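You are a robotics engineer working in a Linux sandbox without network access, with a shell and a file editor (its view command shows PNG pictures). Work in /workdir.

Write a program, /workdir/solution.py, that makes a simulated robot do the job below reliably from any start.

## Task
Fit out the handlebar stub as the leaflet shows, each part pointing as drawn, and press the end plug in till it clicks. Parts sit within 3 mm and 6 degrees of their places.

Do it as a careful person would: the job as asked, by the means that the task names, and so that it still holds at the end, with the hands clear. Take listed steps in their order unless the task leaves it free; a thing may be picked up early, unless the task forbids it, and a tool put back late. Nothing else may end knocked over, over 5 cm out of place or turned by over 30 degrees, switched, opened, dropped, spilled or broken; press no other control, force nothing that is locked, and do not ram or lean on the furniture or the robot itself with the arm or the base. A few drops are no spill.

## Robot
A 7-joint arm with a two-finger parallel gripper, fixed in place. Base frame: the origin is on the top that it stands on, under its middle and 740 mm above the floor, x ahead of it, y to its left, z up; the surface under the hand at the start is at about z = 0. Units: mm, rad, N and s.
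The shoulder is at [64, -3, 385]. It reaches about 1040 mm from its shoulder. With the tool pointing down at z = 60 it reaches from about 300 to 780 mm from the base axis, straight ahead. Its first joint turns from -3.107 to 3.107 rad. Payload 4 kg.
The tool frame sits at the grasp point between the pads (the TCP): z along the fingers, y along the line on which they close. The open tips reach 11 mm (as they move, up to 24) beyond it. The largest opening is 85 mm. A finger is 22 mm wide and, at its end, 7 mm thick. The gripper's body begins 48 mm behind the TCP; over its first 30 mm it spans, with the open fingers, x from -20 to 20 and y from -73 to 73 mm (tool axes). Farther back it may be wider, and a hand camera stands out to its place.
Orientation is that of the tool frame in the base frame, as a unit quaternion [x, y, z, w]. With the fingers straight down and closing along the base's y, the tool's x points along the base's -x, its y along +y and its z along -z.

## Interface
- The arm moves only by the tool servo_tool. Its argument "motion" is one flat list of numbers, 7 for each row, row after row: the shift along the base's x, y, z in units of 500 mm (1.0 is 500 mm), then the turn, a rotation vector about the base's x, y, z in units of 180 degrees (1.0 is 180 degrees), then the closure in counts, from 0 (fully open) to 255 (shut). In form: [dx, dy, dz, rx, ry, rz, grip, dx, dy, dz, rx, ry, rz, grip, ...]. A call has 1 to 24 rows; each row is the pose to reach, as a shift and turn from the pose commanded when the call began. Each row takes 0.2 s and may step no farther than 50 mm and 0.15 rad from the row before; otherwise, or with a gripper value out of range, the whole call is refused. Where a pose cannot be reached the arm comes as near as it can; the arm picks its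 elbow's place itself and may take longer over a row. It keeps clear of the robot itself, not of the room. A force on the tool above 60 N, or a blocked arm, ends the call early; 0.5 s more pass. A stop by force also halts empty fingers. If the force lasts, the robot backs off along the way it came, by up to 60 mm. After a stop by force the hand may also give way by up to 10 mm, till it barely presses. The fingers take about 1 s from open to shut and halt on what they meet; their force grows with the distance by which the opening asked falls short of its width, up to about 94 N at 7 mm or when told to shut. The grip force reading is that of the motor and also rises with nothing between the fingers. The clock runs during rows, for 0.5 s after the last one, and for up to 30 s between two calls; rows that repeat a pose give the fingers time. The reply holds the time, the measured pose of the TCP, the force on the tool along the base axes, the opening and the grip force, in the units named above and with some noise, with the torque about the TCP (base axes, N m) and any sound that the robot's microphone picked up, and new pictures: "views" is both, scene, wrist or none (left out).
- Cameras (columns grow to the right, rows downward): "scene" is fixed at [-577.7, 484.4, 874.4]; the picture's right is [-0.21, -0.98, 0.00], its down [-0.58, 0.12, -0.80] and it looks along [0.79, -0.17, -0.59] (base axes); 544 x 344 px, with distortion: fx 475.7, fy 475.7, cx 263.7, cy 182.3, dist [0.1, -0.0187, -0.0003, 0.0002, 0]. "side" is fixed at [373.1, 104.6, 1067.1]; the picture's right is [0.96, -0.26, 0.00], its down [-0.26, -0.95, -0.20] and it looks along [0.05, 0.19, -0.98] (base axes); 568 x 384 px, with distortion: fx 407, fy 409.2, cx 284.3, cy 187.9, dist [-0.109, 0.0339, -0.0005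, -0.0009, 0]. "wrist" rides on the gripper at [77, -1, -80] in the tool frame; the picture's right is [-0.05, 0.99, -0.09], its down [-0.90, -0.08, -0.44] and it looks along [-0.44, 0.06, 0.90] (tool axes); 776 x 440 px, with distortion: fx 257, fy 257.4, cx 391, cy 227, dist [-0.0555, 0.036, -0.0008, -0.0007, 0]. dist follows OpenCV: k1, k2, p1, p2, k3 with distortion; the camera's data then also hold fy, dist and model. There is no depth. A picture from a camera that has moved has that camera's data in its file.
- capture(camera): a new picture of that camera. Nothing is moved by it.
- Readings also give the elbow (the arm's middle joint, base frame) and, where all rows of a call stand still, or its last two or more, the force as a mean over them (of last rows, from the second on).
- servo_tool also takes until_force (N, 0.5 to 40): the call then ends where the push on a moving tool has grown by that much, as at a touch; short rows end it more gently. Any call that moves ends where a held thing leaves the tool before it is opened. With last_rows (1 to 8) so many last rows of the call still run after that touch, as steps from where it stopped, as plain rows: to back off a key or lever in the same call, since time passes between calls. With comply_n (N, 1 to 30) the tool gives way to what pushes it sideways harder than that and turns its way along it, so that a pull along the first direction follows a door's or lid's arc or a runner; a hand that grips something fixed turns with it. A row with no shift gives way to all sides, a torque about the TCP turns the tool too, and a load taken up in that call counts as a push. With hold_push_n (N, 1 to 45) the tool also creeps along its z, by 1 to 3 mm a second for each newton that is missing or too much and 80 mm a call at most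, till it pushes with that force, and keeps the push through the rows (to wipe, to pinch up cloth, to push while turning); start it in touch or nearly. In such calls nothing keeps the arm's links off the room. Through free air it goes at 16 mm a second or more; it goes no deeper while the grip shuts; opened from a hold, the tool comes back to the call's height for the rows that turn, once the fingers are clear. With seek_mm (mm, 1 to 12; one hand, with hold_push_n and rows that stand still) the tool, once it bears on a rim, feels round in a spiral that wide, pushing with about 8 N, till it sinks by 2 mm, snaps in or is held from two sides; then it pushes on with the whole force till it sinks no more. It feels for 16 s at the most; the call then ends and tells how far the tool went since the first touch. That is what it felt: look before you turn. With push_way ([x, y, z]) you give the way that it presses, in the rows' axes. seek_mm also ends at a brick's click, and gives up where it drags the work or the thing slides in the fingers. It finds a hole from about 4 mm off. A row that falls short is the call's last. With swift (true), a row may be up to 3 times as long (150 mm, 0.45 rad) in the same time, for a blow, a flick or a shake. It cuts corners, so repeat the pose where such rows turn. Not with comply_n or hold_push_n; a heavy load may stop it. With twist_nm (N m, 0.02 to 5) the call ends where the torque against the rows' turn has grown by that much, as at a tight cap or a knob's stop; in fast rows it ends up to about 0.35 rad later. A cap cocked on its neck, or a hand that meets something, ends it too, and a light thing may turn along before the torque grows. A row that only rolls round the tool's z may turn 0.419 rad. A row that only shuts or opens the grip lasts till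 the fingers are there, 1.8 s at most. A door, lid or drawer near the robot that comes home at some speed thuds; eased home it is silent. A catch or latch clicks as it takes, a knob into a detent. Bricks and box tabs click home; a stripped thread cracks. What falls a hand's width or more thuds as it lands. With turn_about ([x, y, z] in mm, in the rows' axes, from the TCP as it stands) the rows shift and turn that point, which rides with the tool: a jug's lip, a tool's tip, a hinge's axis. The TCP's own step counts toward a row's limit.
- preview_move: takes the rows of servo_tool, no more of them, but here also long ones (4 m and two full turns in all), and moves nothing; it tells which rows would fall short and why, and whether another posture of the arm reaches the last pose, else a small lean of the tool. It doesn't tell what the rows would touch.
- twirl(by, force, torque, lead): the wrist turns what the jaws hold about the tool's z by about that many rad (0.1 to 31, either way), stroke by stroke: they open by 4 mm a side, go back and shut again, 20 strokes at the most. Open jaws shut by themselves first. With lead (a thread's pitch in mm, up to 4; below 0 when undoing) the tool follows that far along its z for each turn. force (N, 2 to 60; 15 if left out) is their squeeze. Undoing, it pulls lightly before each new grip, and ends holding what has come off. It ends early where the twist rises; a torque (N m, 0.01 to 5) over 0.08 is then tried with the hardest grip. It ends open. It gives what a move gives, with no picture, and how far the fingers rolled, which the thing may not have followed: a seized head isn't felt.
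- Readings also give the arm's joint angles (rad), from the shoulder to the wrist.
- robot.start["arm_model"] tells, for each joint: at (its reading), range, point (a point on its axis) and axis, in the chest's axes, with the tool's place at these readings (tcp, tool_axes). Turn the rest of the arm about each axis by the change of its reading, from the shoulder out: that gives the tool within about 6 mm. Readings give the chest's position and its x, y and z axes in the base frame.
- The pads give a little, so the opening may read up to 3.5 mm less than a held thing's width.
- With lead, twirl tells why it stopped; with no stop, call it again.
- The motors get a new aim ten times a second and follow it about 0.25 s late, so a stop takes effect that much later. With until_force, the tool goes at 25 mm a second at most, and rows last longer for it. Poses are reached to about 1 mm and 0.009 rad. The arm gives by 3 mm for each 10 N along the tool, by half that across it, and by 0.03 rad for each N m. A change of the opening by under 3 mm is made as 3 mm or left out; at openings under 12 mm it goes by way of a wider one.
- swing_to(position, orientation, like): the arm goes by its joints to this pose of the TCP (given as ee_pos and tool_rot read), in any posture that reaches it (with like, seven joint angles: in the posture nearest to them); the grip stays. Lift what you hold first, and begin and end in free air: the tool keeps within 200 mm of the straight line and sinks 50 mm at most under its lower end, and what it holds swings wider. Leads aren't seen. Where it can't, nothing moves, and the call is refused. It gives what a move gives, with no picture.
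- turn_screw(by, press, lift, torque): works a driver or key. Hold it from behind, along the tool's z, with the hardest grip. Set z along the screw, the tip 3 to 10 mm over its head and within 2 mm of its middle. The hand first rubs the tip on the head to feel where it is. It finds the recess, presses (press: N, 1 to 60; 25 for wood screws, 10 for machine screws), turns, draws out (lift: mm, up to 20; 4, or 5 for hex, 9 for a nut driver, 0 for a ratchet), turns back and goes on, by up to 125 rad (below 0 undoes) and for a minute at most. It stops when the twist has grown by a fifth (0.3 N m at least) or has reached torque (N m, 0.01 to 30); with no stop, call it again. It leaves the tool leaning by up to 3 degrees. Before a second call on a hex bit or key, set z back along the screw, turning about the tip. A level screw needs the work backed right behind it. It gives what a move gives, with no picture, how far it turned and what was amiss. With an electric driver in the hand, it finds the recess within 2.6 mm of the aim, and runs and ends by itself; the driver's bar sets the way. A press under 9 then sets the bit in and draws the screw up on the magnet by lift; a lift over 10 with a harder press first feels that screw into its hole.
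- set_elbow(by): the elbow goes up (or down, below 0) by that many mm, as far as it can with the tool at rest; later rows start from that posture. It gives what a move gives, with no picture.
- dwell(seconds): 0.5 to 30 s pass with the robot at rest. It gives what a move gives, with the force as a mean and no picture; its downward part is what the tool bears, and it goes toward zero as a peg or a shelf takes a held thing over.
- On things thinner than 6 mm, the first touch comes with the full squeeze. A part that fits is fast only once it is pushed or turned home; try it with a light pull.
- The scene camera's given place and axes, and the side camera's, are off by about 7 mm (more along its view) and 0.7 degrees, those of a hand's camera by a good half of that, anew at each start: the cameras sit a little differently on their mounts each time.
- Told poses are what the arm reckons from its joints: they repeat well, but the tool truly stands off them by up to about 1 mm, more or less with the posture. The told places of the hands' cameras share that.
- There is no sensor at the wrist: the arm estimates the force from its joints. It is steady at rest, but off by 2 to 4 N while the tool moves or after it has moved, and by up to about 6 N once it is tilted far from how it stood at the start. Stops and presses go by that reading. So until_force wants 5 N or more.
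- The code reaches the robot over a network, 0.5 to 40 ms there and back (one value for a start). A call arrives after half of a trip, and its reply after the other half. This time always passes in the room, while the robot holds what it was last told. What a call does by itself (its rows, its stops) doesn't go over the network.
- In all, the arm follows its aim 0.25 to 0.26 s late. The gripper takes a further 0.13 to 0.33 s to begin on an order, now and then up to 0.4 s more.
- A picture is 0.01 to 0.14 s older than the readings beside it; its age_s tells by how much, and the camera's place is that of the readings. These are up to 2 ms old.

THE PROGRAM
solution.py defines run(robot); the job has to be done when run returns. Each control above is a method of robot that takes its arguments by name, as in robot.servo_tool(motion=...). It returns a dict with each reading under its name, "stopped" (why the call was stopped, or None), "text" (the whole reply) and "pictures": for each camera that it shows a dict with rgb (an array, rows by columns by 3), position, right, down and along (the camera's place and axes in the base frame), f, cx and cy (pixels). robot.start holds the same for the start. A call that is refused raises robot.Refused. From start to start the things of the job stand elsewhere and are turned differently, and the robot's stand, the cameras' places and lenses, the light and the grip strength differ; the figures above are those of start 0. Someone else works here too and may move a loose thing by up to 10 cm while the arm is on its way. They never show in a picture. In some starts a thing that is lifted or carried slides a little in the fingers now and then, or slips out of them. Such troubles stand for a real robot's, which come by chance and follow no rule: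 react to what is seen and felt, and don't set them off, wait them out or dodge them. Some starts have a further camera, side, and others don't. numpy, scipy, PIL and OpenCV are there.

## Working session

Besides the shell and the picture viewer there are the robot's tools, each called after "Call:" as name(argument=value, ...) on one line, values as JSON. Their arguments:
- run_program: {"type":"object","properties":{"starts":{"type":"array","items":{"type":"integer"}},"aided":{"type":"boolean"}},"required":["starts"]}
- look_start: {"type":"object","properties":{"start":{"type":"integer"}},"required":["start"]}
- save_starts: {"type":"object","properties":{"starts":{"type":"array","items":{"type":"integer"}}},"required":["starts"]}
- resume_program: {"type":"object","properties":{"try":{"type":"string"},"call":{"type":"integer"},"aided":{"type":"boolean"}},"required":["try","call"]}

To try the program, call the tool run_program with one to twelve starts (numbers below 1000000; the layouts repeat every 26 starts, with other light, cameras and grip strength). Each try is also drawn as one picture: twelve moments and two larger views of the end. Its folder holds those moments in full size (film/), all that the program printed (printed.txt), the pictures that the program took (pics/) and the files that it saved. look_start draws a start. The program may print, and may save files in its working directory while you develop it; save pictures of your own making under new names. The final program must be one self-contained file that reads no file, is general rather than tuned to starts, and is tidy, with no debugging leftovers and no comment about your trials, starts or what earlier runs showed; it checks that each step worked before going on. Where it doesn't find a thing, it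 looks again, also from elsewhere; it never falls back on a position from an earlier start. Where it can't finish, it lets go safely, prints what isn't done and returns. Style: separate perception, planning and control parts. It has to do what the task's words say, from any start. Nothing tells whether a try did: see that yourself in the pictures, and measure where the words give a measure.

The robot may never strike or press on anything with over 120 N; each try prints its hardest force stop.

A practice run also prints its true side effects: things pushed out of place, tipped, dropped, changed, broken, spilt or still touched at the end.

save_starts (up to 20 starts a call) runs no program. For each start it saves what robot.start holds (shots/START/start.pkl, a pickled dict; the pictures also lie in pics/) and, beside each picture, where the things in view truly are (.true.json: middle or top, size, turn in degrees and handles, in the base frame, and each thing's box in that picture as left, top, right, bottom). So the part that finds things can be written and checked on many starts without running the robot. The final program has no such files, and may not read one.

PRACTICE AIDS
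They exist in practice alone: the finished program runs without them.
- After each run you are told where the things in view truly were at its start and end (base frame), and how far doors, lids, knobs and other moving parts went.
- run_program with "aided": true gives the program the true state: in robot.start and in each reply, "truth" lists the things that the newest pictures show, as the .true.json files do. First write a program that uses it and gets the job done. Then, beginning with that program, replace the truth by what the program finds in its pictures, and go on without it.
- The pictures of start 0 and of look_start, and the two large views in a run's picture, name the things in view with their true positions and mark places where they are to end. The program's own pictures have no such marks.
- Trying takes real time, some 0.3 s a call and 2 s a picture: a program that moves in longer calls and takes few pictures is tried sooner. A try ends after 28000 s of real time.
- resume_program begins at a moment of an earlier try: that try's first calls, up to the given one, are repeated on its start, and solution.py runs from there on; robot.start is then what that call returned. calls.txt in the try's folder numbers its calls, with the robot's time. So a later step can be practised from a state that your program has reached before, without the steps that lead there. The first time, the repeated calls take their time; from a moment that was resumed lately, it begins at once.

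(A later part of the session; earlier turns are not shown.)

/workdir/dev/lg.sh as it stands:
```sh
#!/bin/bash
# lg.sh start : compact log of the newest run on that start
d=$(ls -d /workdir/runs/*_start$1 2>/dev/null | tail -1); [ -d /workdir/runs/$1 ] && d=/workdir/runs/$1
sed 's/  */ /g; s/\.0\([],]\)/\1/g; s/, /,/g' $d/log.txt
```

Call:
run_program(starts=[10,11,12,13], aided=true)

```text
start 10: the program ran to its end; ended at 1065 s after 419 calls; force stops 0; side effects: none; picture: runs/021_start10/film.png
truly, at the start (base frame, mm): gear shifter middle [393.0, 158.0, 3.0], turned 2.0 degrees; brake lever middle [206.0, 405.0, 48.0], turned 97.0 degrees; brass bell middle [670.0, 459.0, 15.0], turned -60.0 degrees; lock ring middle [376.0, 457.0, 1.0], turned -9.0 degrees; rubber grip middle [318.0, 259.0, 44.0], turned -92.0 degrees; lock ring middle [491.0, 414.0, 1.0], turned -39.0 degrees; blue bar end middle [704.0, 301.0, 7.0], turned -62.0 degrees; end plug middle [331.0, 184.0, 7.0], turned 73.0 degrees
truly, at the end (base frame, mm):

start 11: the program ran to its end; ended at 2022 s after 772 calls; force stops 0; side effects: none; picture: runs/021_start11/film.png
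truly, at the start (base frame, mm): gear shifter middle [536.0, -404.0, -2.0], turned -155.0 degrees; brake lever middle [453.0, -377.0, 42.0], turned -108.0 degrees; brass bell middle [295.0, -349.0, 10.0], turned -104.0 degrees; lock ring middle [500.0, -277.0, -4.0], turned 73.0 degrees; rubber grip middle [573.0, -249.0, 37.0], turned -144.0 degrees; lock ring middle [457.0, -85.0, -4.0], turned -51.0 degrees; blue bar end middle [220.0, -165.0, 2.0], turned -54.0 degrees; end plug middle [346.0, -246.0, 2.0], turned -97.0 degrees; handlebar leaflet middle [701.0, -117.0, 115.0], turned -52.0 degrees; brass thumb nut middle [202.0, 25.0, 107.0], turned -52.0 degrees; clamping flange middle [202.0, 25.0, 93.0], turned -52.0 degrees; felt wheel middle [202.0, 25.0, 79.0], turned -52.0 degrees; worn wheel middle [202.0, 25.0, 60.0], turned -52.0 degrees; arbor shaft middle [202.0, 25.0, 57.0], turned -52.0 degrees
truly, at the end (base frame, mm): gear shifter middle [372.0, -175.0, 19.0], turned -52.0 degrees; brake lever middle [402.0, -214.0, 76.0], turned -53.0 degrees; brass bell middle [379.0, -205.0, 61.0], turned -52.0 degrees; lock ring middle [389.0, -197.0, 58.0], turned -129.0 degrees; rubber grip middle [411.0, -227.0, 214.0], turned -134.0 degrees; lock ring middle [457.0, -85.0, -4.0], turned -51.0 degrees; blue bar end middle [224.0, -164.0, 2.0], turned -60.0 degrees; end plug middle [354.0, -423.0, 2.0], turned 74.0 degrees; handlebar leaflet middle [701.0, -117.0, 115.0], turned -52.0 degrees

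start 12: the program ran to its end; ended at 2070 s after 857 calls; force stops 0; side effects: none; picture: runs/021_start12/film.png
truly, at the start (base frame, mm): gear shifter middle [615.0, 605.0, 1.0], turned 19.0 degrees; brake lever middle [449.0, 388.0, 50.0], turned -21.0 degrees; brass bell middle [572.0, 503.0, 15.0], turned -42.0 degrees; lock ring middle [506.0, 677.0, -1.0], turned -19.0 degrees; rubber grip middle [260.0, 515.0, 45.0], turned 11.0 degrees; lock ring middle [360.0, 597.0, -1.0], turned -178.0 degrees; blue bar end middle [288.0, 331.0, 6.0], turned -41.0 degrees; end plug middle [563.0, 371.0, 6.0], turned 165.0 degrees; arbor leaflet middle [-100.0, 443.0, 136.0], turned 43.0 degrees; brass thumb nut middle [204.0, 289.0, 113.0], turned 43.0 degrees; clamping flange middle [204.0, 289.0, 99.0], turned 43.0 degrees; felt wheel middle [204.0, 289.0, 85.0], turned 43.0 degrees; worn wheel middle [204.0, 289.0, 65.0], turned 43.0 degrees
truly, at the end (base frame, mm): gear shifter middle [388.0, 472.0, 25.0], turned 43.0 degrees; brake lever middle [427.0, 508.0, 89.0], turned 42.0 degrees; brass bell middle [420.0, 483.0, 71.0], turned 43.0 degrees; lock ring middle [411.0, 493.0, 182.0], turned 91.0 degrees; rubber grip middle [410.0, 493.0, 125.0], turned -91.0 degrees; lock ring middle [410.0, 493.0, 68.0], turned -91.0 degrees; blue bar end middle [447.0, 526.0, 200.0], turned 42.0 degrees; end plug middle [410.0, 493.0, 212.0], turned 24.0 degrees; brass thumb nut middle [204.0, 289.0, 113.0], turned 43.0 degrees; clamping flange middle [204.0, 289.0, 99.0], turned 43.0 degrees; felt wheel middle [204.0, 289.0, 85.0], turned 43.0 degrees; worn wheel middle [204.0, 289.0, 65.0], turned 43.0 degrees; arbor shaft middle [204.0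, 289.0, 62.0], turned 43.0 degrees; handlebar leaflet middle [297.0, 808.0, 136.0], turned 43.0 degrees

start 13: the program ran to its end; ended at 2323 s after 1003 calls; force stops 0; side effects: none; picture: runs/021_start13/film.png
truly, at the start (base frame, mm): gear shifter middle [132.0, 612.0, 4.0], turned 49.0 degrees; brake lever middle [229.0, 676.0, 49.0], turned -97.0 degrees; brass bell middle [394.0, 768.0, 16.0], turned -150.0 degrees; lock ring middle [295.0, 631.0, 2.0], turned -68.0 degrees; rubber grip middle [32.0, 465.0, 45.0], turned 85.0 degrees; lock ring middle [469.0, 638.0, 2.0], turned -146.0 degrees; blue bar end middle [262.0, 419.0, 8.0], turned -42.0 degrees; end plug middle [219.0, 385.0, 8.0], turned 141.0 degrees; brass thumb nut middle [1.0, 348.0, 105.0], turned 44.0 degrees; clamping flange middle [1.0, 348.0, 92.0], turned 44.0 degrees; felt wheel middle [1.0, 348.0, 79.0], turned 44.0 degrees; worn wheel middle [1.0, 348.0, 61.0], turned 44.0 degrees; arbor shaft middle [1.0, 348.0, 58.0], turned 44.0 degrees
truly, at the end (base frame, mm): gear shifter middle [181.0, 538.0, 26.0], turned 43.0 degrees; brake lever middle [218.0, 573.0, 86.0], turned 44.0 degrees; brass bell middle [211.0, 549.0, 69.0], turned 44.0 degrees; lock ring middle [295.0, 631.0, 2.0], turned -68.0 degrees; rubber grip middle [24.0, 521.0, 45.0], turned 106.0 degrees; lock ring middle [202.0, 558.0, 67.0], turned -174.0 degrees; blue bar end middle [268.0, 437.0, 11.0], turned -17.0 degrees; end plug middle [493.0, 361.0, 11.0], turned 31.0 degrees; brass thumb nut middle [1.0, 348.0, 105.0], turned 44.0 degrees; clamping flange middle [1.0, 348.0, 92.0], turned 44.0 degrees; felt wheel middle [1.0, 348.0, 79.0], turned 44.0 degrees;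 worn wheel middle [1.0, 348.0, 61.0], turned 44.0 degrees; arbor shaft middle [1.0, 348.0, 58.0], turned 44.0 degrees; scrap tray middle [-172.0, 349.0, 10.0], turned 18.0 degrees; arbor leaflet middle [-307.0, 492.0, 129.0], turned 44.0 degrees; handlebar leaflet middle [79.0, 869.0, 129.0], turned 44.0 degrees
```

```bash
cd /workdir/dev; python sm.py 021_
```

```text
021_start10 !DROP plug, !DROP bell, thud, !slipped out, thud, !slipped out, thud, !the arm didn't, shifter:25, lever:5, !slid in, bell>tip, REF, !a swing didn't, REF, REF, REF, REF, REF, REF, NOPLAN, bell DRAG tip, bell DRAG tip, !things aren't where, bell DRAG tip, NOPLAN, NOPLAN, !the hand has, NOPLAN, NOPLAN, !the hand has, NOPLAN, NOPLAN, !the hand has, !too many tries, !the bell isn't, MB 564 cpu 179 | shifter -0.0/0.3(2.4)/0.54 lever -0.0/0.7(-92.2)/0.57
021_start11 !DROP plug, !slipped out, !DROP shifter, !DROP grip, !slipped out, shifter>tip, shifter DRAG 0, shifter:40, lever:-10, bell:45, ring:45, grip:0, !slid in, none, none, none, none, none, none, REF, REF, REF, REF, REF, none, none, none, !wasn't found., none, none, none, none, none, none, none, !wasn't found., none, none, none, none, none, none, none, !wasn't found., !too many tries, !the rubber grip, MB 698 cpu 332 | shifter -0.0/-0.2(-0.1)/0.54 lever -0.0/-0.7(0.4)/0.59 bell 0.1/1.9(2.0)/0.25 ring 0.0/0.0/0.59 grip 0.0/0.0/0.00LOST
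021_start12 !DROP plug, !the arm didn't, !DROP shifter, !DROP grip, !things aren't where, shifter:25, seek, lever:10, bell:30, ring:45, !slid in, grip>tip, !slid in, grip:20, thud, !slipped out, grip>tip, !slid in, thud, !slipped out, grip>tip, !slid in, grip:20, !slid in, !stuck on, !the hand didn't, STRAIGHTEN, grip:0, !things aren't where, STRAIGHTEN, grip:0, ring:20, thud, !slipped out, ring:15, !slid in, end:-5, plug>tip, thud, !slipped out, plug>tip, plug:0, snap, !the hand didn't, !All parts are, MB 579 cpu 184 | shifter 0.2/0.7(0.4)/0.50 lever 0.2/-0.7/0.57 bell 0.1/0.9(0.5)/0.57 ring 0.1/0.0/0.37 grip 0.0/0.0/0.73 end 1.1/-0.5(0.2)/0.62 plug 0.1/-28.6/0.66
021_start13 !DROP plug, !slipped out, !things aren't where, REF, !DROP grip, !DROP end, thud, shifter:25, REF, lever:0, NOPLAN, NOPLAN, !the hand has, bell>tip, !slid in, bell>tip, REF, bell:-35, REF, !slid in, REF, REF, REF, REF, REF, REF, REF, bell:-35, REF, !slid in, REF, REF, REF, REF, REF, REF, REF, bell:-35, REF, STRAIGHTEN, bell:45, ring:45, !slid in, grip:0, !slid in, !stuck on, !slid in, thud, !slipped out, grip>tip, !slid in, grip:0, !slid in, !stuck on, REF, REF, grip:0, thud, !slipped out, grip:0 | shifter -0.0/-0.7(0.6)/0.60 lever -0.0/0.1(0.4)/0.64 bell 0.1/0.8(1.1)/0.57 ring 0.0/0.0/0.65
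```

```bash
cd /workdir/dev; ./lg.sh 11 | sed -n '/PLAN rubber grip stub/,/locate on stub/p' | grep -v "swing\|1r \[0,0,0\]\|follow stub\|follow top" | tail -22 | cut -c1-160; echo; ./lg.sh 13 | sed -n '/PLAN rubber grip stub/,/slipped/p' | grep -v "swing\|1r \[0,0,0\]\|follow stub\|follow top\|tube \[" | sed -n '7,34p' | cut -c1-160
```

```text
 tube [0,0,0]
 #437 1078s servo 1r [0.1,-0.1,-1] -> [391.1,-200.5,285.3] F [-1,-0,1] w 26.5 2.1 
 rim 282.0 end [391.3,-200.3,156.2]
 #438 1081s servo 16r [0,0,-12] 9 -> [391.7,-200.7,275.2] F [-2,-1,3] w 26.5 2.1 
 follow hand rubber grip d [-0.1,-0.1,-0] rot [0,-0,0] sup 0.50>0.52 | err [-3.5,3.7,-8.6] yaw 0.0 tilt 0/1
 #440 1085s servo 24r [0,0,-95] 12 -> [391.2,-200.3,238.2] F [-1,-0,-1] w 28.8 9.1 stopped in row 10: the held thing left the tool; the commanded pose is now th
 #441 1087s servo 20r [0.1,-0,-79] 12 -> [392.8,-202,217.3] F [1,-2,-3] w 28.8 10.0 touch 
 #442 1090s servo 16r [-1.5,1.7,-58.1] 12 -> [391.3,-200.2,185.9] F [-1,-2,-3] w 28.4 7.9 touch 
 #443 1092s servo 8r [-0,-0.1,-26.7] 12 -> [391.7,-200.6,182.7] F [1,-2,-1] w 28.4 8.3 touch 
 #444 1093s servo 7r [-0.4,0.3,-23.5] 12 -> [391.5,-200.7,178.6] F [-2,-1,-0] w 28.8 8.9 touch 
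 #445 1094s servo 6r [-0.2,0.4,-19.4] 12 -> [391.6,-200.6,177.5] F [-2,-1,-1] w 28.8 8.5 touch 
 #446 1096s servo 5r [-2,2.7,0.1] -> [390.3,-199.1,177.5] F [0,-6,-1] w 28.4 8.8 
 #447 1097s servo 5r [0,0,-18.3] 12 -> [389.3,-197.9,173] F [0,-5,-3] w 28.1 7.9 touch 
 #448 1099s servo 4r [0.3,-0,-13.7] 12 -> [389.6,-198.1,167] F [0,-4,-1] w 28.8 7.7 touch 
 #449 1100s servo 3r [0,0.2,-7.7] 12 -> [389.7,-198.1,166.6] F [-1,-3,0] w 28.8 7.7 touch 
 #450 1101s servo 3r [-0.1,0.2,-7.3] 12 -> [389.6,-198,166.5] F [-1,-2,1] w 28.8 7.7 touch 
 #451 1103s servo 22r [0,0,-10.7] 6 -> [389.5,-198,166.5] F [-1,-2,1] w 28.8 7.6 touch 
 #452 1105s servo 22r [0.1,0,-10.7] 6 -> [389.5,-198,166.5] F [-1,-2,1] w 28.8 8.0 touch 
 #453 1107s servo 3r [0,0,0] -> [388.7,-197.7,166.6] F [-1,-2,-0] w 38.9 0.1 
 #454 1110s servo 13r [-0.8,0.3,185.5] -> [388.2,-196.9,352.1] F [-2,0,-2] w 38.9 0.1 
 #455 1112s servo 3r [0,0,0] -> [388.3,-197,352.1] F [-1,-0,-2] w 84.8 0.0 
 locate on stub rubber grip None 0.4s 

 #562 1417s servo 3r [0,0,0] -> [446.1,487.1,89.5] F [1,0,2] w 27.1 7.1 
 #563 1421s servo 19r [-0.1,-0.1,276.1] -> [445.8,487,365.2] F [2,0,0] w 27.1 5.7 
 #567 1432s servo 3r [0,0,-35] -> [201.9,557.6,330.1] F [1,1,-0] w 27.1 5.8 
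 follow hand rubber grip d [-3.7,0.4,4.2] rot [-0.1,1,-1.4] sup 0.31>0.54 | err [-3.3,-3.6,-4.3] yaw 0.0 tilt 1/0
!! Step 5,rubber grip: it slid in the fingers.
 #569 1434s servo 3r [0.1,-0.2,35] -> [201.4,556.9,365.3] F [1,0,-0] w 27.1 5.9 
 #571 1436s servo 4r [0,0,-35] -> [205.6,561.2,333.9] F [1,0,0] w 27.1 5.7 
 follow hand rubber grip d [-0,0,-0] rot [0,-0,-0] sup 0.55>0.55 | err [-3.4,-3.9,-4.1] yaw 0.0 tilt 0/1
 #573 1438s servo 3r [-0,-0,-30] -> [205.5,561.2,303.6] F [0,1,0] w 27.1 5.8 
 follow hand rubber grip d [0,0,0.1] rot [0,-0,-0] sup 0.55>0.55 | err [-3.4,-3.8,-4.2] yaw 0.0 tilt 0/1
 #575 1440s servo 1r [-0,0,-0.9] -> [205.6,561.4,302.8] F [0,1,-0] w 27.1 5.9 
 rim 299.2 end [205.3,561.5,167.3]
 #576 1444s servo 16r [0,0,-12] 9 -> [206.1,561.5,293.2] F [1,1,1] w 27.1 5.6 stopped in row 16: the held thing left the tool; the commanded pose is now the mea
 #577 1446s servo 4r [-0.8,-0,-2] 9 -> [206,561.7,293.1] F [2,1,5] w 27.1 5.9 
 follow hand rubber grip d [-0.3,-0,-0.1] rot [-0,-0.1,0] sup 0.46>0.51 | err [-3,-3.2,-7.1] yaw 0.0 tilt 0/3
 #579 1449s servo 24r [0,0,-93.7] 12 -> [205.9,562.3,271.9] F [2,2,0] w 30.0 29.7 touch 
 #580 1451s servo 24r [-0.5,-0.8,-93.8] 12 -> [205.5,561.9,269.7] F [2,0,2] w 30.0 31.4 touch 
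 #581 1452s servo 5r [-2.4,-2.4,0.1] -> [203.7,560.2,269.8] F [3,2,-1] w 30.0 31.0 
 #582 1453s servo 24r [0,0,-95.4] 12 -> [203.4,560,269.4] F [3,1,-0] w 30.0 31.5 touch 
 #583 1455s servo 24r [-0.2,-0.5,-91.4] 12 -> [203.6,559.9,269.3] F [3,1,1] w 30.0 31.5 touch 
 #584 1456s servo 5r [-2.3,-2.5,-0] -> [201.6,557.7,268.8] F [4,2,-0] w 30.0 31.0 
 #585 1458s servo 24r [0,0,-94.9] 12 -> [201,556.8,264.6] F [2,2,0] w 30.0 31.4 touch 
 #586 1459s servo 24r [0.3,0.6,-90.4] 12 -> [200.8,556.6,264.2] F [2,1,-0] w 30.0 31.1 touch 
 #587 1460s servo 5r [2,2.8,0] -> [200.9,558,264] F [1,-3,1] w 30.0 31.6 
 #588 1462s servo 24r [0,0,-93.6] 12 -> [200.9,558.1,264] F [1,-4,1] w 30.0 32.1 touch 
 #589 1463s servo 24r [0,-0.1,-93.6] 12 -> [200.7,558.2,263.9] F [0,-3,1] w 30.0 31.2 touch 
 #590 1464s servo 5r [-1.2,-3.2,0] -> [200.3,556.1,264] F [1,-1,0] w 30.0 31.3 
!! Step 5,rubber grip: it stuck on the tube.
```

```bash
cd /workdir && ls . dev src && wc -l src/* && cat build.sh && cat src/p_job.py
```

```text
.:
build.sh
dev
pics
runs
shots
solution.py
src
start0
v

dev:
cal.pkl
cal28.pkl
cal28b.pkl
d.py
dims.py
e1.py
e2.py
e3.py
e4.py
e5.py
e6.py
ed.py
exp1.py
final.py
leaf.py
lg.sh
lib0.py
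m1.py
m2.py
map.py
measure.py
ov.py
pics.py
rp.py
sc
sc.py
sh
shots.py
sm.py
sol.py
src_old1
t1.py
t10.py
t11.py
t12.py
t13.py
t14.py
t15.py
t16.py
t17.py
t18.py
t19.py
t2.py
t20.py
t21.py
t22.py
t23.py
t3.py
t4.py
t5.py
t6.py
t7.py
t8.py
t9.py
u.py
x_drop.py

src:
a_geometry.py
b_models.py
c_vision.py
d_find.py
e_relief.py
f_scene.py
h_plan.py
m_control.py
p_job.py
z_debug.py
   431 src/a_geometry.py
   226 src/b_models.py
   231 src/c_vision.py
   148 src/d_find.py
    46 src/e_relief.py
   218 src/f_scene.py
   526 src/h_plan.py
   124 src/m_control.py
   408 src/p_job.py
    68 src/z_debug.py
  2426 total
#!/bin/bash
cd /workdir; cat src/[a-z]_*.py > dev/sol.py; cat src/[a-y]_*.py > dev/final.py
if [ "$1" = final ]; then cp dev/final.py solution.py; else cp dev/sol.py solution.py; fi


# =============================================================================
# The job
# =============================================================================

MOST_STEPS = 24
MOST_IMPASSES = 3
MOST_CORRECTIONS = 5
MOST_OFFERS = 5


@dataclass
class Hold:
    """A part in the fingers, the way by which it was taken, and how often it may still
    be offered to the tube before it is set down and taken anew."""

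    part: Part
    grasp: Grasp
    source: Access
    offers: int


class Job:
    """Fits the parts one after the other, checking each step."""

    def __init__(self, robot):
        self.arm = Arm(robot)
        self.scene = self.hand = None
        self.target = self.way = self.hold = None
        self.stack_checked, self.impasses = True, 0
        self.shunned, self.corrected = [], []

    def planner(self, tight=False):
        return Planner(self.scene, self.hand, self.arm.kinematics, self.shunned, tight)

    # Looking round

    def views_from(self, poses):
        self.arm.spread(OPENINGS[-1])
        views = []
        for pose in poses:
            try:
                self.arm.swing(pose)
                views.append(self.arm.look())
            except Hindered:
                continue
        return views

    def survey(self):
        arm, kinematics = self.arm, self.arm.kinematics
        spots = spot_stub_feet([View(p, Mount()) for p in arm.reading["pictures"].values()])
        ahead = [520 * heading(bearing(arm.pose.p) + a * DEG) for a in (0, -35, 35, -70, 70)]
        for place in [*spots[:3], *ahead]:
            views = self.views_from(viewpoints(kinematics, place, FIRST_LOOKS))
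            stub = find_stub(views, place) if views else None
            if stub:
                views = self.views_from(viewpoints(kinematics, stub.pose.p, SURVEY)) or views
                self.scene = Scene(stub, views)
                self.hand = Hand(views[0].hand.pose.inverse() @ views[0].pose)
                return
        raise Setback("the stub wasn't found")

    def look_round(self, place):
        planner = self.planner()
        poses = [pose for pose in viewpoints(self.arm.kinematics, place, SEARCH)
                 if planner.over_relief([pose.shifted(-40 * Z)], OPENINGS[-1])]
        views = self.views_from(poses)
        if views:
            self.scene.find_missing(views)

    def look_for(self, parts):
        """Looks for what has left its place, and farther round if none of the parts is
        known. Returns those that are."""
        scene = self.scene
        while scene.lost_at:
            place = scene.lost_at.pop()
            if scene.missing:
                self.look_round(place)
        for offset in [0 * Z] + [230 * heading(a * DEG) for a in range(20 * self.impasses, 360, 60)]:
            if not any(part.body for part in parts):
                self.look_round(scene.stub.pose.p + offset)
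        if not any(part.body for part in parts):
            raise Impasse("it wasn't found")
        return [part for part in parts if part.body]

    def check_stack(self):
        views = self.views_from(viewpoints(self.arm.kinematics, self.scene.stub.pose.p, INSPECTION))
        if not views:
            raise Setback("the stub couldn't be looked at")
        self.scene.check_stack(views)
        self.stack_checked = True

    # Moving along a planned way

    def enter(self, way):
        self.withdraw()
        self.target = way.poses[0]
        self.arm.swing(way.poses[-1])
        self.way = way

    def stretch_to(self, rise):
        poses = self.way.poses
        return self.way.stretch(self.arm.height, min(poses[0].p[2] + rise, poses[-1].p[2]))

    def sink_to(self, height, force=10, step=4):
        """Goes straight down. Tells whether it ended early at a touch."""
        return self.arm.feel([self.arm.aim.shifted((height - self.arm.aim.p[2]) * Z)], force, step)

    def withdraw(self):
        if self.way:
            way = self.way.passing(self.arm.pose)
            *poses, top = way.stretch(self.arm.height, way.poses[-1].p[2])
            self.arm.trace([*poses, self.arm.kinematics.drawn_in(top)], 15)
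            if self.arm.height < top.p[2] - 15:
                raise Hindered("the hand didn't come clear")
            self.way = None

    # Taking, carrying and letting go

    def approach(self, part, way):
        """Brings the open fingers round a part, looking at it on the way down."""
        arm, scene, views, missing = self.arm, self.scene, [], self.scene.missing
        part.body = way.body
        play = ON_STUB if part in scene.stack else STANDING if part.upright else LYING
        self.enter(way)
        arm.spread(way.opening)
        for rise in (200, 100, 40, 0):
            if rise >= 100 and play is not ON_STUB:
                arm.move(self.stretch_to(rise))
            elif arm.feel(self.stretch_to(rise)) and arm.height > self.way.poses[0].p[2] + 2.5:
                raise Hindered("the hand met something on its way down")
            view, before = arm.look(), part.body
            if rise >= 100:
                scene.watch(view)
            if part.body and not scene.follow(part, [view], play, earlier=views) and play is not ON_STUB:
                scene.forget(part)
            if scene.missing != missing or part.body.distance_moved(way.body) > 7:
                raise Setback("things aren't where they were")
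            views = [view] if part.body.distance_moved(before) > 3 else [*views, view]
            self.way = way.ending_at(part.body.pose @ way.grasp.tool)
        if arm.pose.distance(self.way.poses[0], 0) > 2:
            arm.feel(self.way.poses[:1])

    def take(self, move):
        arm, part, way = self.arm, move.part, move.picking
        self.approach(part, way)
        if not arm.grip(way.grasp.width, part.kind.squeezes):
            arm.spread(way.opening)
            if part not in self.scene.stack:
                self.scene.forget(part)
            raise Hindered("the fingers didn't get hold of it")
        across = arm.pose.R[:, 1]
        centred = part.body.pose.shifted(across * (across @ (arm.pose.p - self.way.poses[0].p)))
        self.hold = Hold(part, replace(way.grasp, tool=centred.inverse() @ arm.pose), way,
                         MOST_OFFERS * (move.purpose is Purpose.MOUNT))

    def track_held(self):
        part = self.hold.part
        part.body = part.body.at(self.arm.pose @ self.hold.grasp.tool.inverse())
        return part

    def check_held(self, view):
        """Sees how the part sits in the fingers. Tells whether it was made out."""
        part, tool = self.track_held(), self.arm.pose
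        seen = self.scene.follow(part, [view], IN_HAND, tool @ Pose(p=14 * Z))
        self.hold.grasp = replace(self.hold.grasp, tool=part.body.pose.inverse() @ tool)
        return seen

    def keep_to(self, way, offset=0):
        """Fits the way to the grasp as it now is, unless that needs a new plan."""
        tool = way.body.pose @ self.hold.grasp.tool
        if tool.distance(way.poses[0], 100) > 7:
            raise Setback("it slid in the fingers")
        self.way = way.ending_at(tool.shifted(offset))

    def let_go(self):
        part, self.hold = self.track_held(), None
        self.arm.spread(self.way.opening)
        return part

    def touch_down(self, sure):
        """Lowers the held part onto the top and lets it go. Unless it is sure to stand
        where the way leads, it is to be looked for."""
        arm, way = self.arm, self.way
        early = arm.feel(self.stretch_to(3)) or arm.feel(self.stretch_to(-1), 6, 0.5)
        sure = sure and not (early and arm.height > way.poses[0].p[2] + 3)
        part = self.let_go()
        if sure and part.upright:
            part.body = way.body
        else:
            self.scene.forget(part)

    def set_down(self, way):
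        """Puts the held part on the top by a planned way, else back where it was."""
        self.enter(way or self.hold.source)
        sure = way and self.check_held(self.arm.look())
        if sure:
            self.keep_to(way)
        self.arm.move(self.stretch_to(100))
        self.touch_down(sure)

    def drag(self, way):
        """Draws the held part just over the top to where the way leads."""
        arm = self.arm
        self.way, self.target = way, way.poses[0]
        if arm.feel([arm.aim.shifted(6 * Z), way.poses[0].shifted(6 * Z)], 12, 5):
            raise Hindered("it met something on the top")
        self.touch_down(True)

    # Fitting

    def confirm_hold(self, view):
        if not self.check_held(view):
            self.hold.offers = 0
            raise Setback("it isn't in the fingers as it was taken")

    def line_up(self, way):
        """Holds the part just over the tube. Returns the tool's height as they meet."""
        arm, scene = self.arm, self.scene
        rim = scene.tube_top[2] - way.body.corners[:, 2].min()
        self.enter(way)
        for gap in (35, 5):
            arm.move(self.stretch_to(rim + gap), 12)
            view = arm.look()
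            self.confirm_hold(view)
            self.keep_to(way, scene.tube_offset(view))
        arm.move(self.stretch_to(rim + 4), 3)
        return self.way.poses[0].p[2] + rim

    def thread_on(self, rim):
        arm, part = self.arm, self.hold.part
        force = 15 if part.kind is PLUG else 9
        if self.sink_to(rim - 8, force, 0.8) and arm.height > rim - 3.5:
            arm.press(force, 3, seek_mm=4)
        self.confirm_hold(arm.look())
        if not self.scene.on_tube(part.body) or part.body.axis[2] < np.cos(6 * DEG):
            raise Setback("it didn't go onto the tube")

    def uncock(self):
        """Frees a part that jams on the tube, by raising the side on which it is held."""
        arm, bore = self.arm, self.track_held().body.pose.p
        arm.trace([arm.pose.turned(turn(unit(np.cross(arm.pose.p - bore, Z)) * 2 * DEG), bore)], 3)

    def lower(self, body):
        """Brings the held part down the tube to the body's height, and lets it go."""
        arm = self.arm
        for _ in range(4):
            end = arm.height + body.pose.p[2] - self.track_held().body.pose.p[2]
            if arm.height < end + 4 or not self.sink_to(end + 3, 12) or arm.height < end + 20:
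                self.sink_to(end - 0.5, 6, 0.5)
                self.leave_on_stub(self.let_go())
                return
            self.uncock()
        self.hold.offers = 0
        raise Setback("it stuck on the tube")

    def leave_on_stub(self, part):
        if part not in self.scene.stack:
            self.scene.stack.append(part)
        part.body, self.stack_checked = self.scene.seat(part), False

    def mount(self, way):
        self.hold.offers -= 1
        self.thread_on(self.line_up(way))
        self.lower(way.body)

    def straighten(self, way):
        """Turns the held part round the tube to where the way leads."""
        start, grasp = self.track_held().body.pose, self.hold.grasp
        end = Pose(way.body.pose.R, np.append(way.body.pose.p[:2], start.p[2] + 1))
        self.arm.feel([start.toward(end, share) @ grasp.tool for share in np.linspace(0.2, 1, 5)], 12)
        self.way = way
        self.lower(way.body)

    def carry_out(self, move):
        if move.purpose is Purpose.STRAIGHTEN:
            self.corrected.append(move.part)
            self.stack_checked = False
        self.take(move)
        {Purpose.MOUNT: self.mount, Purpose.SHIFT: self.set_down, Purpose.DRAG: self.drag,
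         Purpose.STRAIGHTEN: self.straighten}[move.purpose](move.placing)

    def deliver(self):
        """Goes on with a part that is still held after a setback."""
        hold, planner = self.hold, self.planner()
        way = planner.mounting(hold.part, hold.grasp) if hold.offers else None
        if way and not way.blockers:
            self.mount(way)
        else:
            hold.offers = 0
            self.set_down(planner.setting_down(hold.part, hold.grasp))

    def press_plug(self):
        """Presses on the plug's cap with the tips of the shut fingers."""
        arm, plug = self.arm, self.scene.stack[-1]
        above = viewpoints(arm.kinematics, self.scene.stub.pose.p, STRAIGHT_DOWN)[0]
        home = Pose(above.R, self.scene.seat(plug).point(8 * Z) + finger_reach(0) * Z)
        self.enter(Access(plug.body, None, 0, [home, above], 0, []))
        arm.spread(0)
        self.stack_checked = False
        self.sink_to(home.p[2] + 16)
        self.sink_to(home.p[2] - 2, 8, 1)
        for force in (25, 45):
            if not arm.clicked:
                arm.press(force, 8)
        while not arm.clicked and arm.load < 52 and arm.height > home.p[2] - 3 and not arm.reading["stopped"]:
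            arm.servo([arm.aim.shifted(-1.5 * Z)] * 2)
        if not arm.clicked:
            raise Impasse("the plug didn't click")

    # The order of things

    def recover(self):
        """Takes note of a part that has slipped out, and brings the hand up. A part that
        won't come off the tube is left on it."""
        arm, scene = self.arm, self.scene
        if self.hold and not arm.gripping:
            part, self.hold = self.track_held(), None
            if part in scene.stack or part in scene.due and scene.off_tube(part.body) < 8:
                self.leave_on_stub(part)
            else:
                scene.forget(part)
                self.stack_checked = not scene.stack
            if self.way:
                arm.spread(self.way.opening)
        try:
            self.withdraw()
        except Hindered:
            if self.hold and scene.on_tube(self.track_held().body):
                self.leave_on_stub(self.let_go())
            raise

    def correction(self):
        """The move that sets the lowest crooked part straight, or None."""
        moves = (self.planner().straightening(part) for part in self.scene.stack
                 if not self.scene.sits_well(part) and self.corrected.count(part) < MOST_CORRECTIONS)
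        return next(filter(None, moves), None)

    def step(self, count):
        """Does the next thing toward having so many parts fitted. Tells whether they are."""
        scene = self.scene
        self.recover()
        if self.hold:
            self.deliver()
            return False
        if not self.stack_checked:
            self.check_stack()
        move = self.correction()
        if not move and len(scene.stack) < count:
            parts = self.look_for(scene.due)
            move = self.planner().next_move(parts) or self.planner(tight=True).next_move(parts)
            if not move:
                self.shunned.clear()
                scene.forget(parts[0])
                raise Impasse("the hand has no way to it")
        if move:
            self.carry_out(move)
        elif count == len(LEAFLET_ORDER) and not self.arm.clicked:
            self.press_plug()
        else:
            return True
        return False

    def fit(self, count):
        self.shunned, self.impasses, self.arm.heard = [], 0, ""
        for _ in range(MOST_STEPS):
            try:
                if self.step(count):
                    return
            except Setback as setback:
                print(f"Step {count}, {LEAFLET_ORDER[count - 1].name}: {setback}.")
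                if isinstance(setback, Hindered) and self.target:
                    self.shunned.append(self.target)
                self.impasses += isinstance(setback, Impasse)
                if self.impasses == MOST_IMPASSES:
                    break
        raise Setback("too many tries failed")

    def stand_down(self):
        """Puts down what is still held and brings the hand clear."""
        for _ in range(MOST_OFFERS):
            try:
                self.recover()
                if self.hold:
                    self.hold.offers = 0
                    self.deliver()
            except Setback as setback:
                print(f"Letting go: {setback}.")

    def run(self):
        done = 0
        try:
            self.survey()
            while done < len(LEAFLET_ORDER):
                self.fit(done + 1)
                done += 1
        except Setback as setback:
            print(f"Stopped: {setback}.")
            self.stand_down()
        faults = [f"the {part.kind.name} doesn't seem to sit as drawn"
                  for part in (self.scene.stack[:done] if done else []) if not self.scene.sits_well(part)]
        faults += [f"the {kind.name} isn't fitted" for kind in LEAFLET_ORDER[done:]]
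        print(f"Not done: {'; '.join(faults)}." if faults else "All parts are fitted and the plug has clicked.")


def run(robot):
    Job(robot).run()
```

```bash
cd /workdir && cat src/m_control.py && cat src/b_models.py
```

```text
# =============================================================================
# Control
# =============================================================================

class Setback(Exception):
    """A step didn't work; it may be tried again."""


class Hindered(Setback):
    """The arm didn't get where it was sent."""


class Impasse(Setback):
    """A setback that a further try seldom mends."""


class Arm:
    """Moves the arm and the fingers, and takes the pictures."""

    def __init__(self, robot):
        self.robot, self.reading = robot, robot.start
        self.kinematics, self.mount = Kinematics(robot.start), Mount()
        self.aim, self.asked_opening = self.pose, OPENINGS[-1]
        self.gripping, self.heard = False, ""

    @property
    def pose(self):
        return Pose(Rotation.from_quat(self.reading["tool_rot"]).as_matrix(),
                    self.reading["ee_pos"])

    @property
    def height(self):
        return self.reading["ee_pos"][2]

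    @property
    def opening(self):
        return self.reading["grip_width"]

    @property
    def load(self):
        return self.reading["wrist_force"][2]

    @property
    def clicked(self):
        return "snap" in self.heard or "click" in self.heard

    def call(self, control, aim, **arguments):
        """Runs a control that ends at the aim. Tells whether it got there."""
        try:
            self.reading = getattr(self.robot, control)(**arguments)
        except self.robot.Refused as refusal:
            raise Hindered(f"a move was refused ({refusal})") from None
        self.heard += str(self.reading.get("heard", ""))
        arrived = not self.reading["stopped"] and self.pose.distance(aim, 60) < 3
        self.aim = aim if arrived else self.pose
        if self.gripping and self.reading["grip_force"] < 0.5:
            self.gripping = False
            raise Setback("it slipped out of the fingers")
        return arrived

    def servo(self, rows, views="none", **options):
        closure = round(np.interp(self.asked_opening, OPENINGS, COUNTS))
        motion = [[*shift / 500, *spin / np.pi, closure] for shift, spin in map(self.aim.gap, rows)]
        return self.call("servo_tool", rows[-1], motion=np.ravel(motion).tolist(), views=views,
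                         **options)

    def trace(self, poses, step, **options):
        """Goes through the poses in straight lines. Tells whether nothing stopped it."""
        rows = []
        for a, b in zip([self.aim, *poses], poses):
            count = int(a.distance(b, 250) / step) + 1
            rows += [a.toward(b, (i + 1) / count) for i in range(count)]
        return all(self.servo(rows[i:i + 24], **options) for i in range(0, len(rows), 24))

    def move(self, poses, step=25):
        if not (self.trace(poses, step) or not self.reading["stopped"] and self.trace(poses[-1:], 10)):
            raise Hindered("the arm didn't reach a pose")

    def feel(self, poses, force=10, step=4):
        """Goes slowly through the poses. Tells whether it ended early at a touch."""
        for _ in range(5):
            if self.trace(poses, step, until_force=force):
                return False
            before, poses = self.pose, poses[-1:]
            if self.trace(poses, step, until_force=force):
                return False
            if self.pose.distance(before, 0) < 3:
                break
        return True

    def swing(self, tool):
        for pose, joints in self.kinematics.legs(np.array(self.reading["joint angles"]), tool):
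            try:
                self.call("swing_to", pose, position=pose.p.tolist(), like=joints.tolist(),
                          orientation=Rotation.from_matrix(pose.R).as_quat().tolist())
            except Hindered:
                self.trace([pose], 20)
            if self.reading["stopped"] or self.pose.distance(pose, 60) > 12:
                raise Hindered("a swing didn't reach its end")

    def spread(self, opening):
        self.gripping, self.asked_opening = False, opening
        if not self.servo([self.aim] * 3):
            self.servo([self.aim] * 3)

    def grip(self, width, squeezes):
        """Shuts the fingers by ever more under the width. Tells whether they hold the thing."""
        for squeeze in squeezes:
            if not self.gripping:
                self.spread(width - squeeze)
                self.gripping = self.reading["grip_force"] > 1.8 and self.opening < width + 4
        return self.gripping

    def press(self, force, rows, **options):
        """Pushes straight down with the force, from where the tool stands."""
        self.servo([self.aim] * rows, hold_push_n=force, push_way=[0, 0, -1], **options)
        self.aim = self.pose

    def look(self):
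        self.servo([self.aim], views="wrist")
        return View(self.reading["pictures"]["wrist"], self.mount,
                    hand_in_sight(self.pose, self.opening))


# =============================================================================
# Models of the parts, the stub and the hand
# =============================================================================

BORE = 11.45
TUBE_RADIUS = 11.1
TUBE_TOP = 206.5
COLLAR_TOP = 22.0

# Logarithms of red over green and blue over green against white paper, and of the
# brightness against the top: the usual values, then their spreads.
COLOURS = {
    "teal": ((-0.15, 0.0, -0.3), (0.07, 0.08, 0.35)),
    "steel": ((0.02, 0.0, 0.0), (0.07, 0.1, 0.6)),
    "grey": ((-0.01, 0.02, -0.27), (0.05, 0.08, 0.3)),
    "white": ((-0.01, -0.01, 0.35), (0.05, 0.07, 0.25)),
    "black": ((0.06, -0.04, -1.3), (0.12, 0.18, 0.45)),
    "yellow": ((0.13, -0.85, 0.12), (0.1, 0.3, 0.3)),
    "brass": ((0.26, -0.75, -0.3), (0.13, 0.3, 0.45)),
    "orange": ((0.52, -0.6, -0.1), (0.18, 0.35, 0.4)),
    "blue": ((-0.25, 0.68, -0.2), (0.25, 0.26, 0.5)),
}


def sleeve(colour, radius, height):
    """A bored round body, as its chamfered edges show it."""
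    return Rod(colour, (0, 0, 0.4), (0, 0, height - 0.4), radius, BORE)


def mark(height, *corners):
    return [(x, y, height) for x, y in corners]


STUB = Shape(
    Box("teal", (-44.8, 44.8), (-34.8, 34.8), (0.3, 7.5)),
    Rod("teal", (0, 0, 7.5), (0, 0, COLLAR_TOP - 0.5), 17),
    Rod("steel", (0, 0, COLLAR_TOP), (0, 0, 186), TUBE_RADIUS, rims=(0,)),
    Rod("steel", (0, 0, 185), (0, 0, TUBE_TOP), TUBE_RADIUS, 8.9, rims=(1,)),
    marks=[mark(8, (21.6, -5.1), (31, -5.1), (31, -12.3), (44.5, 0), (31, 12.3),
                (31, 5.1), (21.6, 5.1))])
TUBE_END = Shape(Rod("steel", (0, 0, 170), (0, 0, TUBE_TOP), TUBE_RADIUS, 8.9, rims=(1,)))


@dataclass(frozen=True)
class Pinch:
    """A place for the pads on an upright part. Their lowest corner goes a depth below
    the centre. Yaws are the sides on which the hand's camera may be, and lean is the
    best lean toward that side (degrees). Spots tell where on the pads the centre may
    lie, from -1 at one edge to 1 at the other."""

    centre: tuple
    width: float
    depth: float
    yaws: tuple = tuple(range(0, 360, 15))
    lean: float = 0
    cost: float = 0.0
    spots: tuple = (0,)


def awkward_pinch(width, height):
    """On the bored body from any side, if only with the edges of the pads."""
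    return Pinch((0, 0, height / 2), width, height / 2 - 1.5, tuple(range(0, 360, 10)),
                 cost=2.5, spots=(0, -0.8, 0.8))


@dataclass(frozen=True, eq=False)
class Kind:
    """A kind of part. Its frame has z along the bore and, once it is fitted as the
    leaflet draws it, x along the arrow on the stub's foot. A round one is the same at
    any turn about z, a reversible one when turned over about x. Fallen lists the
    directions that may point up when it lies on another face. The fingers shut by the
    squeezes under its width. Slack is the angle (degrees) by which it may seem to point
    wrong before it is set straight. Slides are the heights over its seat at which it
    may be let go, with their costs."""

    name: str
    height: float
    shape: Shape
    pinches: tuple
    fallen: tuple
    round: bool = False
    reversible: bool = False
    squeezes: tuple = (7,)
    slack: float = 3.5
    slides: tuple = ((0, 0), (5, 0.6), (12, 1.2), (25, 2))

    def tilt(self, up):
        """How far from upright it is with this direction up."""
        return np.arccos(np.clip(abs(up[2]) if self.reversible else up[2], -1, 1))

    def stands(self, pose):
        return self.tilt(pose.R[2]) < 4 * DEG

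    def reversal(self, scale):
        return Pose(turn(X * np.pi), self.height * scale * Z)


BLADE = [(50.1, 0, 14.5), (45.2, 0, 35.4), (46.1, 0, 60.1), (53.1, 0, 90.6), (60.1, 0, 102.6)]

SHIFTER = Kind(
    "gear shifter", 14,
    Shape(sleeve("grey", 15.6, 14),
          Box("grey", (-48.6, -14.6), (-15.1, 15.1), (0.8, 13.5)),
          Box("yellow", (-71.4, -48.6), (-11.7, -5.2), (2.9, 13.1)),
          marks=[mark(14, (-44.4, -6.1), (-22, -6.1), (-22, 6.1), (-44.4, 6.1))]),
    pinches=(Pinch((-34, 0, 7), 31, 5.5, (180,)), Pinch((-30, 0, 7), 31, 5.5, (0,)),
             Pinch((0, 0, 7), 31.2, 5.5, (-20, 0, 20), cost=0.5), awkward_pinch(31.2, 14),
             Pinch((-16.5, 0, 7), 64.4, 5.5, (90, 270), cost=1.5, spots=(-0.7, 0.7))),
    fallen=(-Z, Y, -Y))
LEVER = Kind(
    "brake lever", 16,
    Shape(sleeve("steel", 15.7, 16),
          Box("steel", (-22.7, -15), (-5.6, 5.6), (2.4, 13.4)),
          Box("steel", (15, 58), (-6.4, 6.4), (0.8, 15.2)),
          *[Rod("black", a, b, 5, rims=()) for a, b in zip(BLADE[:3], BLADE[1:4])],
          Rod("black", BLADE[3], BLADE[4], 5, rims=(1,))),
    pinches=(Pinch((53, 0, 90), 10, 12, (180,), lean=-10),
             Pinch((53, 0, 90), 10, 12, (0,), cost=0.8), awkward_pinch(31.4, 16)),
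    fallen=((-0.16, 1, 0), (-0.16, -1, 0), (-1, 0, 0.07)))
BELL = Kind(
    "bell", 12,
    Shape(sleeve("black", 15, 12),
          Box("black", (-5.8, 5.8), (-22.1, -14), (0.6, 4)),
          Box("black", (-5.8, 5.8), (-22.1, -19), (4, 25.4)),
          Rod("brass", (0, -22.1, 21.4), (0, -27.8, 21.4), 17.6, rims=(0,)),
          Dome("brass", (0, -27.3, 21.4), (0, -40.8, 21.4), 17.6)),
    pinches=(Pinch((0, 0, 6), 30, 4.5, tuple(range(45, 136, 15))),
             Pinch((0, -25, 21.4), 35.2, 10, (90, 270), cost=0.8), awkward_pinch(30, 12)),
    fallen=(Y, (0, 0.41, 0.91), (0, -0.59, -0.81), (1, -0.1, 0), (-1, -0.1, 0)))
RING = Kind(
    "lock ring", 10, Shape(sleeve("orange", 16, 10)),
    pinches=(Pinch((0, 0, 5), 32, 3.5),), fallen=(X,), round=True, reversible=True,
    slides=((0, 0), (15, 0.4), (30, 0.75), (45, 1.1)))
GRIP = Kind(
    "rubber grip", 96, Shape(sleeve("black", 15.5, 96)),
    pinches=(Pinch((0, 0, 82), 31.6, 12),), fallen=(X,), round=True, reversible=True,
    squeezes=(5, 8, 11))
BAR_END = Kind(
    "bar end", 24,
    Shape(sleeve("blue", 16.5, 24),
          Box("blue", (-23, -15.5), (-5.7, 5.7), (6.2, 17.8)),
          Rod("blue", (13, 0, 12), (114.1, 0, 12), 11.1, rims=(1,))),
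    pinches=(Pinch((0, 0, 12), 33, 9, (160, 180, 200)),
             Pinch((0, 0, 12), 33, 9, (-20, 0, 20), cost=0.3),
             Pinch((40, 0, 12), 22.2, 9, (0, 180), cost=0.6), awkward_pinch(33, 24)),
    fallen=((-0.05, 1, 0),), reversible=True, slack=2.5)
PLUG = Kind(
    "end plug", 9,
    Shape(Rod("white", (0, 0, 0.3), (0, 0, 7.8), 14),
          Rod("white", (0, 0, -14), (0, 0, 0.3), 8.3, rims=(0,))),
    pinches=(Pinch((0, 0, 4), 28, 5),), fallen=(-Z, (0.93, 0, 0.37), X), round=True,
    slides=((4, 0),))

LEAFLET_ORDER = (SHIFTER, LEVER, BELL, RING, GRIP, RING, BAR_END, PLUG)

ROBOT_STAND = Body(Shape(Box("black", (-130, 135), (-145, 230), (0, 115)),
                         Rod("black", (-55, 170, 100), (-55, 170, 700), 45),
                         Rod("white", (60, 0, 100), (60, 0, 440), 75)), Pose())

OPENINGS, COUNTS = (0, 13.1, 31.9, 52.1, 69.5, 85.2), (255, 215, 160, 100, 50, 0)
PAD_WIDTH, PAD_LENGTH = 22, 37.5
OPEN_PAD_EDGES = np.vstack([
    line_samples(*np.multiply(line, (1, side, 1)), pitch) for side in (-1, 1) for *line, pitch in [
        ((-11, 42.6, -22), (-11, 42.6, 6), 1), ((-6, 42.6, 11), (6, 42.6, 11), 1),
        ((9.6, 44, 9.6), (9.6, 48.5, 9.6), 0.3), ((11, 44, -26.5), (11, 49, -26.5), 0.5),
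        ((9, 42.6, -26.5), (-9, 42.6, -26.5), 2)]])


def finger_reach(opening):
    """How far the finger tips stand beyond the TCP: they swing on links."""
    return 24 - 57.15 + np.sqrt(57.15 ** 2 - (opening / 2 - 6.2) ** 2)


def link(a, b, width, thickness):
    """A bar of a finger's linkage between two (y, z) places of the tool frame."""
    a, b = np.array([0, *a]), np.array([0, *b])
    slant = turn(X * np.arctan2(a[1] - b[1], b[2] - a[2]))
    return Box("black", (-width / 2, width / 2), (-thickness / 2, thickness / 2),
               (-4, np.linalg.norm(b - a) + 4), Pose(slant, a))


def finger_solids(opening):
    tip, y = finger_reach(opening), opening / 2
    knee = np.interp(opening, (13, 85), (56, 63)), np.interp(opening, (13, 85), (-63, -84))
    solids = []
    for side in (-1, 1):
        solids += [
            Box("black", (-11, 11), (side * y, side * (y + 7)), (tip - PAD_LENGTH, tip)),
            Box("black", (-7.5, 7.5), (side * (y + 6), side * (y + 13)), (tip - 42, tip - 4.5)),
            link((side * (y + 7.5), tip - 45), (side * (y + 24), tip - 48), 27, 13),
            link((side * (y + 7), tip - 45), (side * 12.7, -76), 37, 12),
            link((side * (y + 25), tip - 48), (side * knee[0], knee[1]), 39, 12),
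            link((side * 30, -84), (side * knee[0], knee[1]), 20, 20)]
    return solids


PALM = (Box("black", (-16, 16), (-24, 24), (-70, -48)),
        Box("black", (-18, 18), (-42, 42), (-100, -66)),
        Rod("black", (0, 0, -97), (0, 0, -250), 39))


def hand_in_sight(tool, opening):
    """What the hand's camera sees of the hand."""
    return Body(Shape(*finger_solids(opening), *PALM), tool)


class Hand:
    """The gripper with its camera, whose pose is given, in the tool frame."""

    def __init__(self, camera):
        self.wrist = Shape(*PALM,
                           Rod("white", (0, 0, -245), (0, 0, -350), 52),
                           Box("black", (-55, -33), (-18, 18), (-116, -79)),
                           Box("white", (30, 77), (-47, 47), (-162, -136)),
                           Box("black", (-13, 13), (-13, 13), (-27, -1), camera),
                           Rod("black", (35, 0, -117), camera((0, 0, -18)), 7))

    @lru_cache(64)
    def pieces(self, opening):
        """Pads, links and wrist, each with the distance that it keeps from things."""
        fingers = finger_solids(opening)
        pads = fingers[0], fingers[len(fingers) // 2]
        return ((Shape(*pads), 1), (Shape(*[s for s in fingers if s not in pads]), 3),
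                (self.wrist, 6))
```

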